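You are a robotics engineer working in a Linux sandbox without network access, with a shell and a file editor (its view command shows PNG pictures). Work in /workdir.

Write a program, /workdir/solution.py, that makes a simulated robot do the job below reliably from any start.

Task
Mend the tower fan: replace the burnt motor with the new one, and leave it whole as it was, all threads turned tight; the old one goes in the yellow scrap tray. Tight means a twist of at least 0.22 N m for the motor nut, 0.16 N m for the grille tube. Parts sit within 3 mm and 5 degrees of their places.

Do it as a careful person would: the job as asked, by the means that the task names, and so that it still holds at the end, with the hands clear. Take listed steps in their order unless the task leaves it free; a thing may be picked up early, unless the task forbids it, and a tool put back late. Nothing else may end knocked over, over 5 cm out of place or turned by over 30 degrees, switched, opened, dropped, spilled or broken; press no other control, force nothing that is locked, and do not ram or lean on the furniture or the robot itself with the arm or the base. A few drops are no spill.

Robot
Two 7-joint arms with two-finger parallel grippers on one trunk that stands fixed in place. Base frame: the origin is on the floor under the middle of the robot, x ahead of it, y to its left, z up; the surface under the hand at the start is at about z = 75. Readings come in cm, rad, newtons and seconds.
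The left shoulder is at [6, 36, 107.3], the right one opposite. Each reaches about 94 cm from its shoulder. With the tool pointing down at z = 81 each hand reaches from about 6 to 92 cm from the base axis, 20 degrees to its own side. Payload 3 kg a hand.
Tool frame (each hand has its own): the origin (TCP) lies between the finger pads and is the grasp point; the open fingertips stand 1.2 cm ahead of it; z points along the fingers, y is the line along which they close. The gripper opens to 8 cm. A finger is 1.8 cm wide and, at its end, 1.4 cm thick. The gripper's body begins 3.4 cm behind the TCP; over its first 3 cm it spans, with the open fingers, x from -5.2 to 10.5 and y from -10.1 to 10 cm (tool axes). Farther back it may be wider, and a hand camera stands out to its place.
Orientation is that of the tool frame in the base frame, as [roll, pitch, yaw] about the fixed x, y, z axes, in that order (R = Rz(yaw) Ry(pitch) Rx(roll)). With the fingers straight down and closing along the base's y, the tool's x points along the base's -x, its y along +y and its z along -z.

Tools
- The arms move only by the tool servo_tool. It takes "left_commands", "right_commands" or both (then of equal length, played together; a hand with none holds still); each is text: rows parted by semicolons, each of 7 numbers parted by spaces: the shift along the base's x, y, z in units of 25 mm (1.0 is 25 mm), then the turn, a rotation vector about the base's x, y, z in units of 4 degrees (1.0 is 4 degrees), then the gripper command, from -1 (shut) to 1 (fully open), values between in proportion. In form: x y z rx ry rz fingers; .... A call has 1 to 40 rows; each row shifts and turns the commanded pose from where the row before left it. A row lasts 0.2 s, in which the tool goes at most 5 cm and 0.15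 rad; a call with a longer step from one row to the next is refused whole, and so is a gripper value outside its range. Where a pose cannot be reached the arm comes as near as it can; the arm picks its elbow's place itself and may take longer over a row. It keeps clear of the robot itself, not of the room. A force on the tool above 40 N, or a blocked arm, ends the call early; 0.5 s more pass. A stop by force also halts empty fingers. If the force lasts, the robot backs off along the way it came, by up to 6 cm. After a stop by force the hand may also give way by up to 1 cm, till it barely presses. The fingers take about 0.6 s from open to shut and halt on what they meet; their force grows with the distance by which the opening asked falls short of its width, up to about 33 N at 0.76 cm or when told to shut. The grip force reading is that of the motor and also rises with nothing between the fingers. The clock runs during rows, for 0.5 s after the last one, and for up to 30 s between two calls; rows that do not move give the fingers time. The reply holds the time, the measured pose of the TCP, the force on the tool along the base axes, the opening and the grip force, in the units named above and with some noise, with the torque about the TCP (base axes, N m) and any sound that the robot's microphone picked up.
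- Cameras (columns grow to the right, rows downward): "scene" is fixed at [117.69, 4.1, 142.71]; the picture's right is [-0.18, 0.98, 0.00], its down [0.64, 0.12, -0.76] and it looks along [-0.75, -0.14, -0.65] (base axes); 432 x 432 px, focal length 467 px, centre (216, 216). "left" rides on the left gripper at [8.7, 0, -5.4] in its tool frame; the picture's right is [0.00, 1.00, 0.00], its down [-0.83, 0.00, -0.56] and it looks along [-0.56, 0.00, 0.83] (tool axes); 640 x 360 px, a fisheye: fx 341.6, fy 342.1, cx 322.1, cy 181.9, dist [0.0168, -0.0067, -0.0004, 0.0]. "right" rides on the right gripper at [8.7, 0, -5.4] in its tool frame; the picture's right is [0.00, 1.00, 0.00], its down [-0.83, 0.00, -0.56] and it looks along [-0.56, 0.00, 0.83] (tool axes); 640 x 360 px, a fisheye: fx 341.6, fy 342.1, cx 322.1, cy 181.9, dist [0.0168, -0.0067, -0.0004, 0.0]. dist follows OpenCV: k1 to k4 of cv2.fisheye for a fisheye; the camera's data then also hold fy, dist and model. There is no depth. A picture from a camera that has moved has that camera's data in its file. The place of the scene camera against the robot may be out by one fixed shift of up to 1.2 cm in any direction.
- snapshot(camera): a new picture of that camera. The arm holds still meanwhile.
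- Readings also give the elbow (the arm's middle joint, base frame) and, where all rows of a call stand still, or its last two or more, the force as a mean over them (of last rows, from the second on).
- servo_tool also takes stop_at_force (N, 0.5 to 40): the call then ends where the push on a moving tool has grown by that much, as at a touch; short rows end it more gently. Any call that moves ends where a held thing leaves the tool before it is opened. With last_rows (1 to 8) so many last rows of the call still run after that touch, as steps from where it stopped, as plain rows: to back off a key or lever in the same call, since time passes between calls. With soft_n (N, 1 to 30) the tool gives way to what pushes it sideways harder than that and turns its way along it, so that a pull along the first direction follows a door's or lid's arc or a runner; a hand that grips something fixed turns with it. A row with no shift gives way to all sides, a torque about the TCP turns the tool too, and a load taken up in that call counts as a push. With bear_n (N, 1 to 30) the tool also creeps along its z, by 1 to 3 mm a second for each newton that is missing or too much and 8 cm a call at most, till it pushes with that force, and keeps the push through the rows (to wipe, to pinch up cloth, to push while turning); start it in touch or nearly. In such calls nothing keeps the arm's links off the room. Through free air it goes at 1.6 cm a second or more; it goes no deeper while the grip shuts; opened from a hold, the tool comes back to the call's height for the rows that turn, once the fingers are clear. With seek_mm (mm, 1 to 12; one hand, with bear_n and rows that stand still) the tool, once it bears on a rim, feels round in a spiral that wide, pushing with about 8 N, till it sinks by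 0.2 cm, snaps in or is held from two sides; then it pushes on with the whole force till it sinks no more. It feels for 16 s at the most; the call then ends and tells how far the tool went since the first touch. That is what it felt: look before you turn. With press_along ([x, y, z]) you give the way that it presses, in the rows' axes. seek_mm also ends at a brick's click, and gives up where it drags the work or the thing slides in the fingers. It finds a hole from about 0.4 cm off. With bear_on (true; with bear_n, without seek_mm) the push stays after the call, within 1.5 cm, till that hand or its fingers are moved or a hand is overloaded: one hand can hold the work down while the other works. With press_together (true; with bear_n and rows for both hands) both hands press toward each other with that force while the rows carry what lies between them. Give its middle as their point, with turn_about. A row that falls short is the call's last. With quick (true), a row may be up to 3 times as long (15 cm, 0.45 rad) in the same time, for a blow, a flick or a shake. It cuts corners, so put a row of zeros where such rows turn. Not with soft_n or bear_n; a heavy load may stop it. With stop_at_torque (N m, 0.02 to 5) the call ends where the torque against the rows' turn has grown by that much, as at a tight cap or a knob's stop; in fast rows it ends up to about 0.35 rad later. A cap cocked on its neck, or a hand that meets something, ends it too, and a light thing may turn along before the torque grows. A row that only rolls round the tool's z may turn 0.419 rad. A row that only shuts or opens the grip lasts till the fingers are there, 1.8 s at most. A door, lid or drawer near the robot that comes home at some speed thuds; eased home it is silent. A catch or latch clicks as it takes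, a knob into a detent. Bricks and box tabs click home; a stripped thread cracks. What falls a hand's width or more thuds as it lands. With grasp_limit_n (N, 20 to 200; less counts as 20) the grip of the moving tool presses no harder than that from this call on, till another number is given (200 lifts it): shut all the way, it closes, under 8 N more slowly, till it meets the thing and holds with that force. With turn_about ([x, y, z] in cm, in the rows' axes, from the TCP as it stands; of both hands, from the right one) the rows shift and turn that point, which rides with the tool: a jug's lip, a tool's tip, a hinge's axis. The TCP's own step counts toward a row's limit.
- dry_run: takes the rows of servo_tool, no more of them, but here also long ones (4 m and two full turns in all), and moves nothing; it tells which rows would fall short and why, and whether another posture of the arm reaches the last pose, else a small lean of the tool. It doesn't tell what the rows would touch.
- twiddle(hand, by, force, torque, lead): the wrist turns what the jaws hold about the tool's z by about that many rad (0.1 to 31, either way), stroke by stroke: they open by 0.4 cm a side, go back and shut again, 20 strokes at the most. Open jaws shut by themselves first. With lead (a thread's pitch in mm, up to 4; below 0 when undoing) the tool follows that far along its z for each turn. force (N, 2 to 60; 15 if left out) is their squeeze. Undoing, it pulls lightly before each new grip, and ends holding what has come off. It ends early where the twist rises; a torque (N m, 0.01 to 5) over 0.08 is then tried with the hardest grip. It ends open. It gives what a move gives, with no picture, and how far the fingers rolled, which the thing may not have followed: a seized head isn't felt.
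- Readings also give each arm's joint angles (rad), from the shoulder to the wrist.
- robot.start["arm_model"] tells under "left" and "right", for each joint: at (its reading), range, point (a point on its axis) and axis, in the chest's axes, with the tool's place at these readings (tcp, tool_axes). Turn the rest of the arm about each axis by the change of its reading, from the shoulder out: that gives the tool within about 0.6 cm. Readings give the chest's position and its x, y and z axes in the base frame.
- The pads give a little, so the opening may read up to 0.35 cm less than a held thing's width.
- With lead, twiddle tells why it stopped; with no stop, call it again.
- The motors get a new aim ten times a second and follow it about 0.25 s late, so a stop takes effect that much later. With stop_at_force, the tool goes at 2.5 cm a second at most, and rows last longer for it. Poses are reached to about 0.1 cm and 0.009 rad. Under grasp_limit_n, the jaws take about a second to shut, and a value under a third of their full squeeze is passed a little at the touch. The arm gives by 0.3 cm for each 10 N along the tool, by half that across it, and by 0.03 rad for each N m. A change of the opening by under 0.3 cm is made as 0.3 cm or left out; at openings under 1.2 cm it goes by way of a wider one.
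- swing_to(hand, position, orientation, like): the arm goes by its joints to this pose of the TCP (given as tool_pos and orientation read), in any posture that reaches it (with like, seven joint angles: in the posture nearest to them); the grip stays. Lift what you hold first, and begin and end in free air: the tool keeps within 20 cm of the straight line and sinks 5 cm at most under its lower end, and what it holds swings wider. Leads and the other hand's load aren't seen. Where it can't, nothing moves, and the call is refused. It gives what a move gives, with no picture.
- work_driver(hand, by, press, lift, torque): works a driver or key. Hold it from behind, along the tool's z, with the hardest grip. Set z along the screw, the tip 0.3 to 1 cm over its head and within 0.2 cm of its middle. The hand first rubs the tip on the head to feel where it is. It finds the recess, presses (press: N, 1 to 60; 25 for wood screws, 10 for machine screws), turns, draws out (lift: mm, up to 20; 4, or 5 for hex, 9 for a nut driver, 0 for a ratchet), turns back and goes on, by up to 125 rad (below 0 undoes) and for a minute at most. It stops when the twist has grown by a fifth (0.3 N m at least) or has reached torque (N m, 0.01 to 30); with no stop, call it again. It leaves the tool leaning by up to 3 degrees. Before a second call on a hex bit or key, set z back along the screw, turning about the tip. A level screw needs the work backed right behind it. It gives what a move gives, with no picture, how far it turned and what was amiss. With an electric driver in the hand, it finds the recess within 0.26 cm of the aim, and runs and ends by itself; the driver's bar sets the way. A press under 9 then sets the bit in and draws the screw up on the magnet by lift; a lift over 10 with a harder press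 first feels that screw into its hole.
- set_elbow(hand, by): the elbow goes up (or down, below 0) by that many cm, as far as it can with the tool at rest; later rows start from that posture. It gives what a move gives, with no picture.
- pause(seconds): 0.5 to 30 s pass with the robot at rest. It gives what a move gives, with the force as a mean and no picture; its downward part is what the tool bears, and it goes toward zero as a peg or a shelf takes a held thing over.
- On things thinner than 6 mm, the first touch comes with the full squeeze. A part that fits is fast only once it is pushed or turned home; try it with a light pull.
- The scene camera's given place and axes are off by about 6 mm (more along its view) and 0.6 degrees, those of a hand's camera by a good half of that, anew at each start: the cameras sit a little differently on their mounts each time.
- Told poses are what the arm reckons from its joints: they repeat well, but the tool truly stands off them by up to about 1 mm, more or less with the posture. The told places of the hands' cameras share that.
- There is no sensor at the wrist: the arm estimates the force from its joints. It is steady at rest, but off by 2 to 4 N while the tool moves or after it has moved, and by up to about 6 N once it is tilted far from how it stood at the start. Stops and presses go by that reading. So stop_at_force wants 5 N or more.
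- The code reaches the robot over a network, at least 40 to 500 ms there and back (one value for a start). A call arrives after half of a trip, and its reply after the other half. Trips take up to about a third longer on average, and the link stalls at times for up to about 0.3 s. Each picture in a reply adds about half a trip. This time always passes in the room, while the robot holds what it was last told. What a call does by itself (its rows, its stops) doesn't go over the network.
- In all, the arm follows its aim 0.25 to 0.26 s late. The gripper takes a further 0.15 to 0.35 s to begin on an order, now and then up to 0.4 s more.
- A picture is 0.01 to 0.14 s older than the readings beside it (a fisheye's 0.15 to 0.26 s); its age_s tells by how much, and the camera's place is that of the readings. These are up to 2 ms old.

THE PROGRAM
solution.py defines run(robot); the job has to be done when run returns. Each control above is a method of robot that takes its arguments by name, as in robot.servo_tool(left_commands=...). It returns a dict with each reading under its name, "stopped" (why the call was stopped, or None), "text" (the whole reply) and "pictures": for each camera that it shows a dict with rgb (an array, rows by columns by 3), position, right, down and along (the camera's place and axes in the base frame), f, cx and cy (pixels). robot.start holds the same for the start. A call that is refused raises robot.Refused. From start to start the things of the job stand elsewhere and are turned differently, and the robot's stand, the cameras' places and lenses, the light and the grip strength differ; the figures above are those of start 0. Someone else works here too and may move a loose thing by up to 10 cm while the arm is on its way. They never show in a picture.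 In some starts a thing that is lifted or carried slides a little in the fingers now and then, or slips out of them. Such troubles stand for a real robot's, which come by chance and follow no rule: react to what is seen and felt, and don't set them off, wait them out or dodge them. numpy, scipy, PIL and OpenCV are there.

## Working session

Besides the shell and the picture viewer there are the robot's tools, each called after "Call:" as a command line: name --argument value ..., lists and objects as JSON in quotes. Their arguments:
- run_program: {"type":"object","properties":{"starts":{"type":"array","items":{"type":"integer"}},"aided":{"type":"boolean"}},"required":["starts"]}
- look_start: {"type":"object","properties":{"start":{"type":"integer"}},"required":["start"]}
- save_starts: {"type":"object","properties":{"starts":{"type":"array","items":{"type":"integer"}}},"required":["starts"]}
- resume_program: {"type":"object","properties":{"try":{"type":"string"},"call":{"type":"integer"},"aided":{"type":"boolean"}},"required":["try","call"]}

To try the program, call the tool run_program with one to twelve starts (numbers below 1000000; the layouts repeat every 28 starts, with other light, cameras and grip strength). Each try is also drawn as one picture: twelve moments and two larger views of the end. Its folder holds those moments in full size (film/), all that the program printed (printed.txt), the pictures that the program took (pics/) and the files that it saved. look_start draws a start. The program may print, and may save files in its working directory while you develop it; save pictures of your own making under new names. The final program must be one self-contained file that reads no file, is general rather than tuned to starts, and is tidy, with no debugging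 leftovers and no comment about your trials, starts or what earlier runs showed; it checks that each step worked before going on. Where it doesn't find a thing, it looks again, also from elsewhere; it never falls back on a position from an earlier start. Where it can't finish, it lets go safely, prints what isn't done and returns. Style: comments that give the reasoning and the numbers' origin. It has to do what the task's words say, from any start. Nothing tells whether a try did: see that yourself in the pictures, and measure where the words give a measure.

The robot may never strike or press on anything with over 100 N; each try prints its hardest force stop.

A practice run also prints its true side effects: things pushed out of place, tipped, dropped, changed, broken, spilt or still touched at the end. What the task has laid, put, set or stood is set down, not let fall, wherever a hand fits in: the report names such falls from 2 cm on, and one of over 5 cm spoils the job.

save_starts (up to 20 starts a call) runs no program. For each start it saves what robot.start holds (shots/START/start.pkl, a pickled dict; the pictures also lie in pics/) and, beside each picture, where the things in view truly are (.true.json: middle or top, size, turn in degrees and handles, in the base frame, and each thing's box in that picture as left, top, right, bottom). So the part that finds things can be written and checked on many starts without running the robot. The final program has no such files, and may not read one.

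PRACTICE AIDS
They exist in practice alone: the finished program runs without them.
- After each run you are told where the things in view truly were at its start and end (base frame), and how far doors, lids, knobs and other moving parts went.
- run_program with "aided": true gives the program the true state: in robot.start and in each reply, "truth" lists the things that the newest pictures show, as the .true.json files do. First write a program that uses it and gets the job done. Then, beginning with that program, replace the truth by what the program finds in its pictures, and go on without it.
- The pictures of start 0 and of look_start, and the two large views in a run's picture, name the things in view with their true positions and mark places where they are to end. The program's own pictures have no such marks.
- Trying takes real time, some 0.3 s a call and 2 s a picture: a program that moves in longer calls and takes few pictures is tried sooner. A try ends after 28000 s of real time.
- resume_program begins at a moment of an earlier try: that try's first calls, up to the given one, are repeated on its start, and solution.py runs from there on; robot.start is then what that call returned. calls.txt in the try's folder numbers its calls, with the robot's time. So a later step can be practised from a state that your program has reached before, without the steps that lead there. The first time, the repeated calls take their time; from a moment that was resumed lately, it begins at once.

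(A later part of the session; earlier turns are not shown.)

```bash
cd /workdir && cat src/60_job.py
```

```text
# ---------------------------------------------------------------- the job

LEANS = (0, -12, -22, 30, 40)               # a lean lengthens the reach; beyond -22 the camera nears the table
RIGHTING_LEAN = 50                          # a part gripped lying so stands at -40; both just clear the table
ATTEMPTS = 8
EMPTY = 0.15                                # shut fingers that read less than this hold not even a pin
THREAD_START = 0.6                          # a part that lies on its thread is this far over its seat
# Past a thread's last turn the pads and the seat give 10 to 30 degrees before the twist is there.  Pressed
# down with 18 N the base then slips on the table at about 0.5 N m, which keeps the threads from harm.
WIND_UP = 45


def upward(lean):
    """The way up, in the frame of a tool with this lean."""
    return np.array([np.sin(np.radians(lean)), 0, -np.cos(np.radians(lean))])


def nominal_hold(part, lean):
    """An upright part's pose in the tool frame.  A leaning hand grips higher, as its fingers' corners dip."""
    axis = upward(lean)
    return Pose(-(part.grip + 0.9 * abs(axis[0])) * axis, axis)


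def grip_across(part, pose, height, lean=0, turn=0):
    """The tool pose for gripping a lying part at this height of its axis; the fingertips clear the ground."""
    pos = pose.at(height)
    return Tool(np.append(pos[:2], max(pos[2], part.lowest(pose)[2] + 1.65)), pose.heading + turn, lean)


def righting_grip(part, pose):
    return grip_across(part, pose, min(part.grip, part.body_height - 0.35), RIGHTING_LEAN * pose.tilt / 90)


def aimed(tool, hold, pose):
    """The tool pose, shifted (and for a lying part turned) so that it holds the part at this pose so."""
    if pose.fallen:
        tool = replace(tool, yaw=tool.yaw + pose.heading - Pose(pose.foot, tool.rot @ hold.axis).heading)
    return replace(tool, pos=pose.foot - tool.rot @ hold.foot)


def stances(part, hold):
    """The ways to put down a part that is held so, the best first; each is told as an upright part's hold.

    If standing it up takes more lean than the camera has room for, it is let go on its edge, at under 0.6
    of the angle at which it would tip over.  Else it is laid down.  If the fingers reach lower than the
    part, it is let go that much over the ground.
    """
    lean = np.degrees(np.arctan2(hold.axis[0], -hold.axis[2]))
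    spare = 0.6 * np.degrees(np.arctan2(part.radius, part.height / 2)) if lean < -25 else 1
    for gap, angle in product((0, 0.6, 1.2), [*(lean + np.arange(0, spare, 4)), lean - np.copysign(90, lean)]):
        if abs(angle) < RIGHTING_LEAN + 5:
            up = upward(angle)
            yield Pose(hold.at(part.height / 2) - (part.half_height(hold.axis @ up) + gap) * up, up)


class Job(Bench):
    def __init__(self, robot):
        super().__init__(robot)
        self.fitter = None                          # the arm that works on the fan
        self.screwed = {NUT, TUBE}                  # the parts that are on their threads
        self.taken_from = None                      # where the held part stood

    def attempt(self, step, *args):
        """Do a step, and begin it again after a mishap."""
        mishap = None
        for _ in range(ATTEMPTS):
            try:
                if mishap:
                    self.recover()
                if isinstance(mishap, Cramped):
                    self.make_room(mishap.part)
                return step(*args)
            except Mishap as error:
                mishap = error
                print("again:", mishap)
        raise Unfinished(str(mishap))

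    def survey(self):
        """Find the fan, the new motor and the tray, and calibrate the camera of the arm nearer the fan."""
        room = self.room
        middle = np.append(np.mean([arm.pos[:2] for arm in self.arms], axis=0), TABLE) + [12, 0, 0]
        for view in [arm.view(self.robot.start) for arm in self.arms]:
            room.tray = room.tray or search_tray(view)
            for part in (BASE, NEW_MOTOR):
                if part not in room.loose:
                    self.pick_out(view, part, middle, 50)
            room.take_in(view)
        self.attempt(self.use, self.nearer_arm(room.loose[BASE].foot if BASE in room.loose else middle))
        if BASE not in room.loose:
            self.attempt(self.find, BASE, middle)
        self.fitter = self.nearer_arm(room.loose[BASE].foot)
        self.attempt(self.calibrate, self.fitter, BASE)
        if NEW_MOTOR not in room.loose:
            self.attempt(self.find, NEW_MOTOR, middle)
        if room.tray is None:
            self.attempt(self.find_tray, middle)

    # ---- choosing poses

    def cramp(self, arm, part, *tools):
        """How badly these poses suit the hand at the part: for lack of room and of reach."""
        return sum(self.room.crowding(arm, tool, part) + max(1.5 - arm.spare_reach(tool), 0) for tool in tools)

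    def best_tool(self, arm, part, hold, *feet):
        """The least cramped yaw for holding the part at all of these feet: its cost and the first pose."""
        best = np.inf, None
        for roll in range(-135, 136, 15):
            tools = [tool_for(hold, foot, arm.middle_yaw(feet[0]) + roll) for foot in feet]
            cost = abs(roll + ROLL_MIDDLE[arm.side]) / 150
            if self.held:
                # Turning a leaning hand swings the whole forearm round.
                cost += abs(tools[0].lean * (tools[0].yaw - arm.tool.yaw)) / 2000
                if self.held_pose(tools[0]).fallen and part is not OLD_MOTOR:
                    tools.append(righting_grip(part, self.held_pose(tools[0])))
            best = min(best, (cost + self.cramp(arm, part, *tools), tools[0]), key=lambda choice: choice[0])
        return best

    def shaft_way(self, part):
        """The part's foot in the fan, and where it is lifted clear of what stays there."""
        foot = self.room.loose[BASE].foot
        return foot + part.seat * UP, np.append(foot[:2], self.room.top(part) + CLEAR)

    def landing(self, arm, part, hold, place):
        """The best pose for putting the part, held so, in the "fan", in the "tray" or on the "table"."""
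        room = self.room
        if place == "fan":
            # Only the tube has to be lifted so high that it may take a lean to reach.
            suits = arm is self.fitter and abs(hold.axis[0]) < (0.4 if part is TUBE else 0.1)
            return self.best_tool(arm, part, hold, *self.shaft_way(part)) if suits else (np.inf, None)
        if place == "tray":
            options = sorted(((0.2 * np.linalg.norm(local), room.tray.place(local))
                              for local in grid(np.linspace(-3.5, 3.5, 5), [-1.5, 0, 1.5], [TRAY_FLOOR])),
                             key=lambda option: option[0])
        else:
            # The arm that takes it on must reach it with the fingers straight down.
            taker = self.nearer_arm(room.tray.centre) if part is OLD_MOTOR else self.fitter
            start = self.held_pose(arm.tool).foot if self.held else room.pose(part).foot
            size = max(part.radius, part.height / 2 * (abs(hold.axis[0]) > 0.8))
            options = [(cost, spot) for cost, spot in room.spots(part, start, size)
                       if all(40 < apart(spot, a.shoulder) < 76 for a in (arm, taker))]
        best = np.inf, None
        for stance in stances(part, hold):
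            for extra, foot in options[:40]:
                if extra < best[0]:
                    cost, tool = self.best_tool(arm, part, stance, foot)
                    best = min(best, (extra + cost, tool), key=lambda choice: choice[0])
            if best[1]:
                break
        return best

    def grips(self, arm, part):
        """The ways for this arm to grip the part: cost, tool pose and hold."""
        pose, in_fan = self.room.pose(part), part in self.room.stack
        if pose.tilt > 1:
            # The burnt motor may stay lying.  For the others a grip from above only serves to lay them better.
            options = [(10 * (part is not OLD_MOTOR) + 10 * abs(share - 0.6) + lean / 3,
                        grip_across(part, pose, share * part.body_height, lean, turn))
                       for share, lean, turn in product((0.6, 0.35, 0.9, 0.1), (0, 20, 40), (0, 180))]
            for cost, tool in [(0, righting_grip(part, pose))] + options:
                # Here the hand cannot turn its narrow side to the leaflet.  The map may be 2 cm too wary of it.
                if self.room.elbow_room(tool.pos + HAND_BODY[:, :3] @ tool.rot.T) > -2:
                    hold = Pose((pose.foot - tool.pos) @ tool.rot, pose.axis @ tool.rot)
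                    yield cost + self.cramp(arm, part, tool), tool, hold
            return
        for lean in LEANS[:3 if part is TUBE else 1 if in_fan else None]:
            hold = nominal_hold(part, lean)
            yield *self.best_tool(arm, part, hold, *(self.shaft_way(part) if in_fan else [pose.foot])), hold

    def plan(self, part, place):
        """Arm, gripping pose and hold for taking the part there, or for taking it to a nearer spot first."""
        in_fan, choices = part in self.room.stack, []
        for arm in [self.fitter] if in_fan else self.arms:
            for cost, tool, hold in self.grips(arm, part):
                cost += (abs(tool.lean) / 12 if tool else 0) + 2 * (arm is not self.arm)
                if cost < min([c[0] for c in choices] + [np.inf]):
                    onward = 0 if place == "table" else self.landing(arm, part, hold, place)[0]
                    detour = 8 if in_fan else 1000
                    choices += [(cost + onward, arm, tool, hold, place), (cost + detour, arm, tool, hold, "table")]
        if not choices:
            raise Cramped(part)
        return min(choices, key=lambda choice: choice[0])[1:]

    def hover(self, part, tool):
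        """The pose over the gripping pose from which the fingers clear the part."""
        pose = self.room.pose(part)
        top = self.room.top() if part in self.room.stack else part.lowest(pose)[2] + 2 * part.half_height(pose.axis[2])
        return self.arm.drawn_in(tool.at_height(top + 1.5 + CLEAR))

    # ---- gripping and letting go

    def straddle(self, part, tool, hold):
        """Go over the part, measure it and put the open fingers round it; gives its pose."""
        arm = self.arm
        arm.set_opening(self.room.opening_for(arm, tool, part))
        above = self.hover(part, tool)
        if self.room.pose(part).fallen:
            # Only an upright hand's camera sees an end of a lying part, which tells its top from its foot.
            above = arm.drawn_in(replace(above, lean=0))
            above = arm.drawn_in(above.at_height(self.cruise_height(above, above)))
        self.travel(above)
        pose = self.confirm(part)
        planned, tool = tool, aimed(tool, hold, pose)
        if apart(planned.pos, tool.pos) > 1 or np.cos(np.radians(planned.yaw - tool.yaw)) < 0.95:
            raise Mishap(f"the {part.name} has been moved")
        if pose.fallen:
            self.travel(self.hover(part, tool))
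        arm.go(self.hover(part, tool))
        arm.shift(tool.pos - arm.pos, stop_at_force=8)
        if np.linalg.norm(arm.pos - tool.pos) > 0.35:
            if part not in self.room.stack:
                self.room.blocked.append(tool)
            raise Mishap(f"the hand did not get down round the {part.name}")
        return pose

    def close_on(self, part):
        self.arm.set_opening(0)
        if abs(self.arm.opening - part.width) > 0.3:
            raise Mishap(f"the fingers closed to {self.arm.opening:.1f} cm, not on the {part.name}")

    def cap_is_off(self):
        return self.fitter.sounds[-1:] == ["pop"]

    def press_cap(self):
        """Press the gripped cap home on the tube; it snaps in at about 10 N."""
        self.arm.play([], 12, bear_n=20, press_along=[0, 0, -1])
        self.arm.sounds.clear()

    def take(self, part, tool, hold):
        """Grip the part and lift it a little."""
        arm, room = self.arm, self.room
        pose = self.straddle(part, tool, hold)
        self.close_on(part)
        if part is TUBE and self.cap_is_off():
            self.press_cap()
        from_fan = part in room.stack
        room.remove(part)
        # The pads centre the part between them; along them it stays where it was seen.
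        self.held, self.taken_from = part, pose.foot
        self.hold = Pose((pose.foot - arm.pos) @ arm.rot * [1, 0, 1], unit(pose.axis @ arm.rot * [1, 0, 1]))
        if arm.shift(CLEAR * UP, 0.3, stop_at_force=15):
            raise Mishap(f"the {part.name} is stuck")
        view = self.look()
        if from_fan and part.pitch and (self.cap_is_off() or self.base_is_lifted(view)):
            self.screwed.add(part)
            raise Mishap(f"the {part.name} is still on its thread")
        self.check_hold(view)

    def base_is_lifted(self, view):
        foot, shape = self.room.loose[BASE].foot, self.room.shape(BASE)
        seen = best_sighting(measure(view, shape, Pose(foot + lift * UP), self.hiding(BASE), (0.3, 0.3, 0.3, 0, 0, 0))
                             for lift in (0, CLEAR))
        return seen is not None and seen.pose.foot[2] > TABLE + CLEAR / 2

    def check_hold(self, view):
        """Make sure that the held part has not slid in the fingers by more than a fit may err."""
        part = self.held
        if part is TUBE and self.cap_is_off():
            raise Mishap("the cap came off the tube")
        slide = part.slide_room if self.arm.opening < part.width - 0.5 else self.sight_slide(view)
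        if slide > self.slid + 0.45:
            self.slid = slide
            raise Mishap(f"the {part.name} slid in the fingers")

    def carry(self, tool):
        """Take the held part to this pose, with a look at it after a long climb."""
        arm, height = self.arm, self.cruise_height(self.arm.tool, tool)
        if height > arm.pos[2] + 3:
            arm.go(arm.drawn_in(arm.tool.at_height(height)), step=1.5)
            self.check_hold(self.look())
        self.travel(tool)

    def rise_from(self, part):
        arm = self.arm
        arm.set_opening(self.room.opening_for(arm, arm.tool, part))
        if self.hover(part, arm.tool).pos[2] > arm.pos[2]:
            arm.go(self.hover(part, arm.tool), step=1.5)

    def let_go(self, ground=None):
        """Open the fingers and rise from the held part, which rests on this ground or else is in the fan."""
        part, pose = self.held, self.held_pose(self.arm.tool)
        self.held, self.slid = None, 0.0
        if ground is None:
            self.room.put(part)
        else:
            axis = unit(pose.axis * [1, 1, 0]) if pose.fallen else UP
            self.room.put(part, Pose(part.foot_over(np.append(part.lowest(pose)[:2], ground), axis), axis))
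        self.rise_from(part)

    def touch_down(self, ground):
        """Lower the held part until it rests; gives how far over this ground it seems to be then."""
        arm = self.arm
< truncated lines 292-351 >
...()

    def put_under_hand(self):
        """Lower the held part where it is, on the fan or on the table, and let go of it."""
        part, foot = self.held, self.held_pose(self.arm.tool).foot
        on_fan = apart(foot, self.room.loose[BASE].foot) < 1.5
        if self.arm.opening > EMPTY:
            self.touch_down(TABLE + (part.seat + THREAD_START * bool(part.pitch)) * on_fan)
            if part is TUBE and self.cap_is_off():
                self.press_cap()
        self.let_go(None if on_fan else TABLE)

    def recover(self):
        """After a mishap: put down what is still held, and free the hand."""
        arm, room, part = self.arm, self.room, self.held
        if "meet the other arm" in arm.reply["text"]:
            idle = self.other_arm(arm)
            idle.go(Tool(idle.shoulder * [1, 0.9, 1] + [31, 0, 19], idle.tool.yaw))
        if part is None:
            arm.set_opening(max(arm.asked_opening, arm.opening + PLAY))
            if arm.pos[2] < LOOKOUT - 8:
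                arm.go(arm.drawn_in(arm.tool.raised(7)), step=1.5)
            return
        arm.set_opening(0)
        foot = self.held_pose(arm.tool).foot
        if arm.opening <= EMPTY:
            self.put_under_hand()
            self.find(part, foot)
        elif (foot[2] < room.top() + 0.5 if apart(foot, room.loose[BASE].foot) < 1.5 else
              apart(foot, self.taken_from) < 0.5) or part is TUBE and self.cap_is_off():
            self.put_under_hand()
        else:
            self.set_down("table")

    def drag_out(self, part):
        """Pinch a small lying part end to end and drag it 4 cm into the open; tells whether there was room for that."""
        room, pose = self.room, self.room.pose(part)
        middle, choices = part.lowest(pose) + 1.6 * UP, []
        for arm, turn, skew, way in product(self.arms, (-90, 90), (0, -15, 15), ring_points(4, 0, circle(12))):
            tools = [Tool(middle + share * way, pose.heading + turn + skew) for share in (0, 0.5, 1)]
            gaps = [min(room.gaps(tool.pos[None], 0, part).min(), room.margin("table", tool.pos), 6) for tool in tools]
            cost = sum(room.crowding(arm, tool, part, part.height) for tool in tools) - 10 * sum(gaps)
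            choices.append((cost + abs(skew) + 20 * (arm is not self.arm), arm, tools[0], way))
        cost, arm, tool, way = min(choices, key=lambda choice: choice[0])
        if cost == np.inf:
            return False
        self.use(arm)
        opening = room.opening_for(arm, tool, part, part.height)
        arm.set_opening(opening)
        self.travel(self.hover(part, tool))
        seen = self.confirm(part)
        if apart(part.lowest(seen), middle) > 1 or abs(seen.axis @ pose.axis) < 0.9:
            raise Mishap(f"the {part.name} has been moved")
        if not arm.shift(part.lowest(seen) + 1.6 * UP - arm.pos, 0.3, stop_at_force=6):
            arm.set_opening(part.height - 0.4)
            start = arm.pos
            arm.shift(way, 0.3, stop_at_force=8)
            room.put(part, Pose(seen.foot + (arm.pos - start) * [1, 1, 0], seen.axis))
            arm.set_opening(opening)
        arm.go(self.hover(part, arm.tool), step=1.5)
        self.confirm(part)
        return True

    def make_room(self, part):
        """Drag a part that no hand gets at into the open, or else move its nearest neighbour away."""
        room, pose = self.room, self.room.pose(part)
        if pose.fallen and not pose.perched and part.height < 6 and self.drag_out(part):
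            return
        # Tall things are in the way of the hand's body, which is 8 cm wider than the fingers.
        gaps = {other: apart(place.foot, pose.foot) - other.radius - 8 * (other.height > 6)
                for other, place in room.loose.items() if other not in (part, BASE) and room.place_of(other) == "table"}
        if min(gaps.values(), default=np.inf) > 8:
            raise Unfinished(f"no hand gets at the {part.name}")
        neighbour = min(gaps, key=gaps.get)
        room.barred.append(room.pose(neighbour).foot)
        self.hop(neighbour, "table")

    # ---- threads

    def free_yaws(self, part):
        """The widest range of yaws through which the hand can turn round this part of the fan."""
        centre = self.room.pose(part).at(part.turning_grip)
        yaws = self.fitter.middle_yaw(centre) + np.arange(-120, 141, 10)
        balls = (arm_balls(self.fitter, Tool(centre, yaw), part.width + PLAY) for yaw in yaws)
        free = np.array([self.room.gaps(*b, BASE).min() > 0.7 for b in balls] + [False])
        runs = [(start, start + np.argmin(free[start:]) - 1) for start in np.flatnonzero(free)]
        first, last = yaws[list(max(runs + [(0, 0)], key=lambda run: run[1] - run[0]))]
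        if last - first < WIND_UP + 15:
            raise Cramped(part)
        return first, last

    def reach_for_thread(self, part):
        """Put the open fingers round the part; gives its height over its seat and the yaws to turn between."""
        room, arm = self.room, self.fitter
        self.use(arm)
        first, last = self.free_yaws(part)
        tool = Tool(room.pose(part).at(part.grip), np.clip(arm.tool.yaw, first, last))
        pose = self.straddle(part, tool, nominal_hold(part, 0))
        return pose.foot[2] - TABLE - part.seat, first, last

    def regrip(self, part, yaw, height):
        """Open, turn the wrist to this yaw and close again: this far over the part's seat, or at a touch."""
        arm = self.arm
        arm.set_opening(part.width + PLAY)
        arm.sag += 0.5                              # a palm that rubs on the cap would turn the tube along
        arm.spin(yaw - arm.tool.yaw, 22)
        arm.shift(self.room.loose[BASE].foot + (part.seat + height) * UP - arm.pos, 0.2, stop_at_force=6)
        self.close_on(part)

    def unscrew(self, part):
        """Turn the part off its thread, with over half a turn to spare, and leave it lying on the thread."""
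        arm = self.fitter
        lift, first, last = self.reach_for_thread(part)
        total = 360 * (part.turns * np.clip(1 - lift / THREAD_START, 0.15, 1) + 0.55)
        count = int(np.ceil(total / (last - first)))
        for stroke in range(count):
            self.regrip(part, last - total / count, part.turning_grip + np.clip(lift, 0, THREAD_START))
            if stroke == 0:
                # Press before the first turn, or the base would turn instead.
                arm.play([], 6, bear_n=18)
            if arm.spin(last - arm.tool.yaw, 18 if stroke else 12, bear_n=10 if stroke else 18):
                raise Mishap(f"the hand was stopped in unscrewing the {part.name}")
            lift += part.pitch * total / count / 360
        self.rise_from(part)
        if self.confirm(part).foot[2] < TABLE + part.seat + THREAD_START - 0.2:
            raise Mishap(f"the {part.name} has not come up its thread")
        self.screwed.discard(part)

    def twist(self):
        """The torque against a clockwise turn."""
        return self.arm.reading("ft_torque")[2]

    def run_down(self, part, angle, first, last):
        """Turn the part in by this angle, so that the wrist can go on; gives the twists read on the way."""
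        arm, twists = self.arm, []
        count = int(np.ceil((angle + WIND_UP) / (last - first)))
        marks = np.minimum(np.linspace(0, angle + WIND_UP, count + 1), angle)
        for done, stroke in zip(marks, np.diff(marks)):
            self.regrip(part, last, part.turning_grip + part.pitch * (angle - done) / 360)
            arm.play([], 4, bear_n=14)
            twists.append(self.twist())
            if arm.spin(-stroke, 12, 3, bear_n=14):
                raise Mishap(f"the hand was stopped in screwing on the {part.name}")
            twists.append(self.twist())
        return twists[:-1]

    def wind_up(self, part, offset):
        """Turn on in small steps; tells whether the twist has grown to what the part needs.

        Single readings scatter by 0.1 N m, so it takes a mean that is well over the mark.  A stop by
        torque is of no use here: it ends the push, and the wound-up pads then spin the base.
        """
        twists = [self.twist() - offset]
        for _ in range(WIND_UP // 5):
            self.arm.spin(-5, 4, 3, bear_n=18)
            twists.append(self.twist() - offset)
            if len(twists) >= 3 and np.mean(twists[-3:]) > part.twist + 0.12:
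                return True
        return np.mean(twists[-6:]) > part.twist + 0.04

    def tighten(self, part):
        """Turn the part down its thread until it is tight."""
        self.bring(part, "fan")
        lift, first, last = self.reach_for_thread(part)
        # Of a part that has been turned before, only its height tells how far it has to go (to 0.1 cm).
        angle = 360 * (max(lift - 0.1, 0) / part.pitch if part in self.screwed else part.turns)
        self.screwed.add(part)
        free_twists = self.run_down(part, angle, first, last)
        for _ in range(5):
            if self.wind_up(part, np.mean(free_twists)):
                break
            free_twists += self.run_down(part, 0, first, last)
        else:
            raise Mishap(f"the {part.name} does not get tight")
        if part is TUBE:
            self.regrip(part, self.arm.tool.yaw, part.grip)
            self.press_cap()
        self.rise_from(part)
        if self.confirm(part).foot[2] > TABLE + part.seat + 0.25:
            self.hop(part, "table")
            raise Mishap(f"the {part.name} went tight short of its seat")

    # ---- whole steps

    def hop(self, part, place):
        if part in self.screwed:
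            self.unscrew(part)
        arm, tool, hold, place = self.plan(part, place)
        self.use(arm)
        if not arm.calibrated and not self.room.pose(part).upset:
            self.calibrate(arm, part)
            tool = aimed(tool, hold, self.room.pose(part))
        self.take(part, tool, hold)
        if place == "fan":
            self.insert()
        else:
            self.set_down(place)

    def bring(self, part, place):
        """Bring the part to the "table", the "tray" or the "fan", and see that it is there."""
        room = self.room
        for hops_left in range(4, -1, -1):
            if room.place_of(part) == place and not (place == "table" and room.pose(part).upset):
                break
            if not hops_left:
                raise Mishap(f"the {part.name} did not get to the {place}")
            self.hop(part, place)
        if apart(self.arm.pos, room.pose(part).foot) > 4 or self.arm.tool.lean < -25:
            arm, tool = self.plan(part, "table")[:2]
            self.use(arm)
            self.travel(self.hover(part, tool))
        pose = self.confirm(part)
        if place == "fan" and pose.foot[2] > TABLE + part.seat + THREAD_START * bool(part.pitch) + 0.3:
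            self.hop(part, "table")
            raise Mishap(f"the {part.name} did not sit home")

    def working_spot(self):
        """The nearest place for the fan at which the hand gets over it and can turn beside the leaflet."""
        room, arm, foot = self.room, self.fitter, self.room.loose[BASE].foot
        highest = (room.top() + 1.5 + CLEAR - TABLE) * UP

        def suits(spot, spare, margin):
            return arm.spare_reach(Tool(spot + highest, 0)) > spare and room.margin("air", spot) > margin

        if suits(foot, 0.4, 7.5):
            return None
        for spot in sorted(disc_points(foot, 18, 1), key=lambda spot: apart(spot, foot)):
            way = np.linspace(foot, spot, 8)[1:] + 1.5 * UP
            if (suits(spot, 2, 9) and room.margin("table", spot) > BASE.radius + 2
                    and room.gaps(way, BASE.radius, BASE).min() > 0.7):
                return spot
        raise Unfinished("the fan cannot be brought within reach")

    def carry_fan(self, spot):
        """Carry the whole fan to this spot, just over the table and without turning it."""
        arm, room = self.fitter, self.room
        self.use(arm)
        feet = [foot + TUBE.seat * UP for foot in (room.loose[BASE].foot, spot)]
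        choices = []
        for lean in (0, -12, -22):
            hold = nominal_hold(TUBE, lean)
            cost, tool = self.best_tool(arm, TUBE, hold, *feet)
            choices.append((cost + abs(lean) / 4, tool, hold))
        cost, tool, hold = min(choices, key=lambda choice: choice[0])
        if tool is None:
            raise Unfinished("the fan is out of reach")
        self.straddle(TUBE, tool, hold)
        # The cap would pop off under the fan's weight, so the fingers go down as far as for turning.
        arm.lower_to(arm.pos[2] - TUBE.grip + TUBE.turning_grip, 0.2, 6)
        self.close_on(TUBE)
        tool, way = arm.tool, spot - room.loose[BASE].foot
        arm.shift(1.2 * UP, 0.15)
        arm.shift(way, 0.4, stop_at_force=12)
        arm.lower_to(tool.pos[2], 0.12, 10)
        room.loose[BASE] = Pose(room.loose[BASE].foot + (arm.pos - tool.pos) * [1, 1, 0])
        self.regrip(TUBE, arm.tool.yaw, TUBE.grip)
        self.press_cap()
        self.rise_from(TUBE)
        if apart(self.confirm(TUBE).foot, spot) > 1.2:
            raise Mishap("the fan did not come along")

    def steps(self):
        """The steps of the job, each with what it does."""
        yield "finding the fan, the new motor and the tray", self.survey
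        home, spot = self.room.loose[BASE].foot, self.working_spot()
        if spot is not None:
            yield "bringing the fan within reach", lambda: self.attempt(self.carry_fan, spot)
        for part in (TUBE, DRUM, NUT, SLEEVE):
            yield f"taking off the {part.name}", lambda: self.attempt(self.bring, part, "table")
        yield "putting the burnt motor in the tray", lambda: self.attempt(self.bring, OLD_MOTOR, "tray")
        for part in (NEW_MOTOR, SLEEVE, NUT, DRUM, TUBE):
            yield f"fitting the {part.name}", lambda: (self.attempt(self.tighten, part) if part.pitch else
                                                       self.attempt(self.bring, part, "fan"))
        if spot is not None:
            yield "putting the fan back in its place", lambda: self.attempt(self.carry_fan, home)

    def leave(self):
        """Put down what is still held, if need be right where it is, and draw the hand back."""
        if self.held or self.arm.asked_opening == 0:
            with suppress(Unfinished):
                self.attempt(self.recover)
        if self.held:
            self.put_under_hand()
        self.attempt(self.withdraw)


def run(robot):
    job, doing = Job(robot), "starting"
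    try:
        for doing, step in job.steps():
            print(doing)
            step()
        print("The fan is mended.")
    except Exception as error:                      # whatever it is, the hand must still let go and draw back
        print(f"Not done: {doing}, and all that follows it ({error!r}).")
    try:
        job.leave()
    except Exception as error:
        print(f"The hand could not be drawn back ({error!r}).")
```

```bash
cd /workdir && sed -n 288,356p src/60_job.py; cat src/40_room.py
```

```text
    def touch_down(self, ground):
        """Lower the held part until it rests; gives how far over this ground it seems to be then."""
        arm = self.arm
        level = arm.pos[2] - (self.held.lowest(self.held_pose(arm.tool))[2] - ground)
        if arm.pos[2] > level + 0.7:
            arm.lower_to(level + 0.7)
        arm.lower_to(level - self.slid - 0.7, 0.12, 5)
        return arm.pos[2] - level

    def set_down(self, place):
        """Put the held part down in the "tray" or on the "table"."""
        arm, room, part = self.arm, self.room, self.held
        for again in (True, True, False):
            tool = self.landing(arm, part, self.hold, place)[1]
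            if tool is None:
                raise Mishap(f"there is no room for the {part.name} in the {place}")
            self.carry(tool.raised(self.slid + CLEAR + (TRAY_HEIGHT - TRAY_FLOOR) * (place == "tray")))
            tray, view = room.tray, self.look()
            self.check_hold(view)
            if place == "table" or not tray.is_gone(view, self.hiding()):
                break
            if again and room.tray is tray:
                self.find_tray(tray.centre)
        ground = TABLE + TRAY_FLOOR * (place == "tray")
        early = self.touch_down(ground)
        if early > 1.4:
            # No thing here is lower than that.  Either one is in the way, or the part has slid unseen.
            room.barred.append(arm.pos)
            self.slid += early
            raise Mishap(f"the {part.name} met something too early")
        self.let_go(ground)

    def insert(self):
        """Put the held part in its place on the fan; a threaded part stays where its thread begins."""
        arm, room, part = self.arm, self.room, self.held
        tool = self.landing(arm, part, self.hold, "fan")[1]
        if tool is None:
            raise Mishap(f"the hand has no room to put the {part.name} in")
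        top = room.top()
        self.carry(stood_back(tool.raised(top + CLEAR - TABLE - part.seat)))
        view = self.look()
        self.check_hold(view)
        base = self.sight(view, BASE)
        if base is None or apart(base.foot, self.held_pose(tool).foot) > 1.5:
            raise Mishap("the base is not where it was expected")

        def way_to(height):
            return np.append(base.foot[:2], height) - arm.pos - arm.rot @ self.hold.foot

        rest = TABLE + part.seat + THREAD_START * bool(part.pitch)
        arm.go(replace(arm.tool, pos=arm.pos + way_to(top + CLEAR)), step=1.5)
        # Each stage aims anew, which takes out what the arm has drifted in the one before.
        for height, step in [(top + 0.4, 0.3), (rest + 2, 0.5), (rest + 1.9, 0.2)]:
            if way_to(height)[2] < 0 and arm.shift(way_to(height), step, stop_at_force=6):
                break
        arm.shift(way_to(rest - 0.4), 0.15, stop_at_force=6)
        for options in ({"bear_n": 7}, {"bear_n": 9, "seek_mm": 3}):
            if way_to(rest)[2] < -0.4:
                arm.play([], 8, press_along=[0, 0, -1], **options)
        if way_to(rest)[2] < -0.4:
            arm.shift((top + CLEAR - self.held_pose(arm.tool).foot[2]) * UP)
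            raise Mishap(f"the {part.name} does not go in")
        self.let_go()

    def put_under_hand(self):
        """Lower the held part where it is, on the fan or on the table, and let go of it."""
        part, foot = self.held, self.held_pose(self.arm.tool).foot
        on_fan = apart(foot, self.room.loose[BASE].foot) < 1.5
# ---------------------------------------------------------------- the room

def hand_body():
    """Balls (centre in the tool frame, radius) that fill the hand behind its fingers.

    The spans are those of the robot's description; the camera and the box across from it are narrow.
    Their outer corners stand back, as measured by lowering the leaning hand on the table.
    """
    points = np.vstack([grid(np.linspace(-2.6, 2.6, 5), np.linspace(-10.1, 10.1, 17), [-3.4, -6, -9]),
                        grid([-5.2, -3.9], np.linspace(-3, 3, 5), [-3.4, -6.5, -10]),
                        grid(np.linspace(3.9, 10.5, 6), np.linspace(-2, 2, 4), [-3.4, -8])])
    points[:, 2] = np.minimum(points[:, 2], np.minimum(4.4 - points[:, 0], 0.9 + points[:, 0]))
    return np.vstack([np.column_stack([points, np.zeros(len(points))]), grid([0], [0], [-12, -16, -20], [5.5])])


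HAND_BODY = hand_body()
PLAY, LEAST_PLAY = 1.8, 0.8                 # the fingers open this much wider than the part; less where cramped
MAP_CORNER, MAP_SIZE = np.array([10, -100]), (120, 201)     # 1 cm cells over all that the arms reach


def arm_balls(arm, tool, opening):
    """Centres and radii of the balls that fill the fingers, the hand and the wrist."""
    fingers = np.vstack([finger_points(opening, side) for side in (-1, 1)])
    centres = tool.pos + np.vstack([fingers, HAND_BODY[:, :3]]) @ tool.rot.T
    forearm = arm.wrist(tool) + np.outer([0, 8, 16], unit(0.4 * UP - arm.outward(tool.pos)))
    return np.vstack([centres, forearm]), np.concatenate([np.zeros(len(fingers)), HAND_BODY[:, 3], [7, 6, 6]])


def box_distance(beyond):
    """Signed distance to a box, from how far a point lies beyond its faces on each axis."""
    return np.linalg.norm(np.maximum(beyond, 0), axis=-1) + np.minimum(beyond.max(-1), 0)


def part_distance(part, pose, points):
    local = pose.local(points)
    out, z = np.hypot(local[:, 0], local[:, 1]), local[:, 2]
    # Pins count as 1 cm in radius, lest they pass between the points that stand for the hand.
    return np.min([box_distance(np.column_stack([out - max(radius, 1.0), np.maximum(low - z, z - high)]))
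                   for radius, low, high in part.cylinders], axis=0)


@dataclass
class Tray:
    centre: np.ndarray                              # on the table
    axes: np.ndarray                                # columns: long way, short way, up

    def place(self, local):
        return self.centre + local @ self.axes.T

    def beyond_rim(self, points):
        return box_distance(np.abs((points - self.centre) @ self.axes)[..., :2] - TRAY_HALF)

    def wall_distance(self, points):
        """Distance to its walls, which count as thicker than they are for the same reason as pins."""
        aside = np.abs(self.beyond_rim(points) + TRAY_WALL / 2) - TRAY_WALL
        return box_distance(np.column_stack([aside, points[:, 2] - TABLE - TRAY_HEIGHT]))

    def is_gone(self, view, others):
        """Whether the picture shows a good part of the place of its rim, and the rim is not there."""
        rim = grid(np.linspace(-1, 1, 9), np.linspace(-1, 1, 7))
        rim = rim[np.abs(rim).max(1) == 1] * (TRAY_HALF - 0.7)
        rim = self.place(np.column_stack([rim, np.full(len(rim), TRAY_HEIGHT - 0.3)]))
        seen = in_sight(view, rim, others)
        return seen.sum() > 10 and view.sample("yellow", rim)[0][seen].mean() < 0.75


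def search_tray(view):
    """The tray, if the picture shows enough of it: its footprint is yellow at its foot and at its rim."""
    step = 0.5
    cells = grid(*(c + np.arange(0, n, step) for c, n in zip(MAP_CORNER, MAP_SIZE)), [TABLE])
    yellow = np.ones(len(cells), bool)
    for height in (0.3, TRAY_HEIGHT):
        likeness, shown = view.sample("yellow", cells + height * UP)
        yellow &= shown & (likeness > 0.4)
    mask = yellow.reshape(int(MAP_SIZE[0] / step), -1).astype(np.uint8)
    mask = cv2.morphologyEx(cv2.morphologyEx(mask, cv2.MORPH_OPEN, np.ones((2, 2))), cv2.MORPH_DILATE, np.ones((9, 9)))
    labels = cv2.connectedComponents(mask)[1].ravel()
    yellow &= labels > 0
    if yellow.sum() * step ** 2 < 60:               # about a third of its footprint
        return None
    yellow &= labels == np.bincount(labels[yellow]).argmax()
    centre, size, angle = cv2.minAreaRect(cells[yellow, :2].astype(np.float32))
    if np.abs(np.sort(size)[::-1] - 2 * TRAY_HALF).max() > 1.5:
        return None
    angle += 90 * (size[0] < size[1])
    return Tray(np.append(centre, TABLE), Rotation.from_euler("z", angle, degrees=True).as_matrix())


class Room:
    """What is known of the table and of the things on it."""

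    def __init__(self):
        self.loose = {}                             # the poses of the parts that stand by themselves
        self.stack = [OLD_MOTOR, SLEEVE, NUT, DRUM, TUBE]       # the parts on the base, from the bottom up
        self.tray = None
        self.cells = grid(*(c + np.arange(n) for c, n in zip(MAP_CORNER, MAP_SIZE)), [TABLE])
        self.table = np.zeros(len(self.cells), bool)            # where the table top has been seen
        self.air = self.table.copy()                            # where it or the floor has: no wall, no leaflet
        self.margins = {}
        self.barred, self.blocked = [], []          # spots and tool poses at which something unknown was met

    def pose(self, part):
        return Pose(self.loose[BASE].foot + part.seat * UP) if part in self.stack else self.loose[part]

    def place_of(self, part):
        if part in self.stack:
            return "fan"
        return "tray" if self.tray and self.tray.beyond_rim(self.loose[part].foot) < 0 else "table"

    def remove(self, part):
        self.loose.pop(part, None)
        self.stack = [other for other in self.stack if other is not part]

    def put(self, part, pose=None):
        """Note that the part is at this pose, or else on top of the fan."""
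        self.remove(part)
        if pose is None:
            self.stack.append(part)
        else:
            self.loose[part] = pose

    def fits_on_top(self, part):
        """Whether the part is the one that belongs on top of what is on the base now."""
        order = {OLD_MOTOR: 0, NEW_MOTOR: 0, SLEEVE: 1, NUT: 2, DRUM: 3, TUBE: 4}
        return BASE in self.loose and order.get(part) == sum(other is not part for other in self.stack)

    def top(self, *without):
        """The height of the fan's highest point."""
        return TABLE + max([BASE.height] + [p.seat + p.height for p in self.stack if p not in without])

    def things(self, *without):
        parts = list(self.loose) + (self.stack if BASE in self.loose and BASE not in without else [])
        return {part: self.pose(part) for part in parts if part not in without}

    def shape(self, part):
        """The base counts with all that is on it."""
        if part is not BASE:
            return part
        extra = [(radius, p.seat + low, p.seat + high) for p in self.stack for radius, low, high in p.cylinders]
        return replace(BASE, cores=BASE.cores + extra)

    def take_in(self, view):
        """Extend the map by a picture; the place under a known thing is table too."""
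        near = apart(self.cells, view.eye) < 2.0 * (view.eye[2] - TABLE)
        for colour, layer in (("bare table", self.table), ("floor", self.air)):
            likeness, shown = view.sample(colour, self.cells)
            layer |= near & shown & (likeness > 0.7)
        for part, pose in self.loose.items():
            self.table |= apart(self.cells, pose.foot) < part.radius + 2
        if self.tray:
            self.table |= self.tray.beyond_rim(self.cells) < 2
        self.air |= self.table
        self.margins = {}

    def margin(self, layer, points):
        """How far the points lie inside the "table" or the "air" part of the map; below 0 outside."""
        if layer not in self.margins:
            mask = cv2.medianBlur(getattr(self, layer).reshape(MAP_SIZE).astype(np.uint8), 5)
            mask = cv2.morphologyEx(mask, cv2.MORPH_CLOSE, np.ones((5, 5)))
            inside, outside = (cv2.distanceTransform(m, cv2.DIST_L2, 5) for m in (mask, 1 - mask))
            self.margins[layer] = inside - outside
        index = np.clip(np.round(points[..., :2] - MAP_CORNER).astype(int), 0, np.subtract(MAP_SIZE, 1))
        return self.margins[layer][index[..., 0], index[..., 1]]

    def gaps(self, centres, radii, *without):
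        """The least distance of these balls from each thing."""
        distances = [part_distance(part, pose, centres) for part, pose in self.things(*without).items()]
        distances += [self.tray.wall_distance(centres)] if self.tray else []
        return np.array([(d - radii).min() for d in distances] + [np.inf])

    def elbow_room(self, points):
        """How far the points keep from the leaflet and the walls.  The leaflet leans back, so height helps."""
        return (self.margin("air", points) + 0.2 * (points[:, 2] - TABLE)).min()

    def crowding(self, arm, tool, part, width=None):
        """How cramped the hand is round the part: 0 in the open, infinite if it is out of reach or hits."""
        if arm.spare_reach(tool) < 0 or abs(arm.unwound(tool).yaw - arm.middle_yaw(tool.pos)) > ROLL_SPAN:
            return np.inf
        if any(apart(tool.pos, other.pos) < 3 and abs(tool.rot[:, 1] @ other.rot[:, 1]) > 0.97
               and abs(tool.lean - other.lean) < 10 for other in self.blocked):
            return np.inf
        centres, radii = arm_balls(arm, tool, (width or part.width) + LEAST_PLAY)
        gaps = self.gaps(centres, radii, part)
        if gaps.min() < 0 or (centres[:, 2] - radii).min() < TABLE:
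            return np.inf
        return (np.maximum(2.8 - np.append(gaps, self.elbow_room(centres[radii == 0])), 0) ** 2).sum()

    def opening_for(self, arm, tool, part, width=None):
        """The opening for fingers that stand round the part: as wide as its neighbours allow."""
        width = width or part.width
        gap = self.gaps(*arm_balls(arm, tool, width + PLAY), part).min()
        return width + np.clip(PLAY + 2 * (gap - 0.3), LEAST_PLAY, PLAY)

    def spots(self, part, start, size):
        """Costs and places for a part that needs this radius: best are those out of the way and near the start."""
        cells = self.cells[(self.cells[:, :2] % 2 == 0).all(1)]
        cells = cells[self.margin("table", cells) > size + 2]
        shortfalls = [0.7 * (8 - self.margin("table", cells)), 0.7 * (12 - self.margin("air", cells))]
        free = np.ones(len(cells), bool)
        for other, pose in self.loose.items():
            if other is not part:
                gap = part_distance(other, pose, cells + 1.5 * UP) - size
                # The hand's body passes over low things, but needs room beside tall ones.
                shortfalls.append((9 if max(part.height, other.height) > 6 else 5) - gap)
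                free &= gap > 2
        gap = self.tray.beyond_rim(cells) - size
        shortfalls.append((7 if part.height > 6 else 5) - gap)
        free &= gap > 2
        for spot in self.barred:
            free &= apart(cells, spot) > size + 6
        costs = (np.maximum(shortfalls, 0) ** 2).sum(0) + 0.1 * apart(cells, start)
        return sorted(zip(costs[free], cells[free]), key=lambda option: option[0])
```

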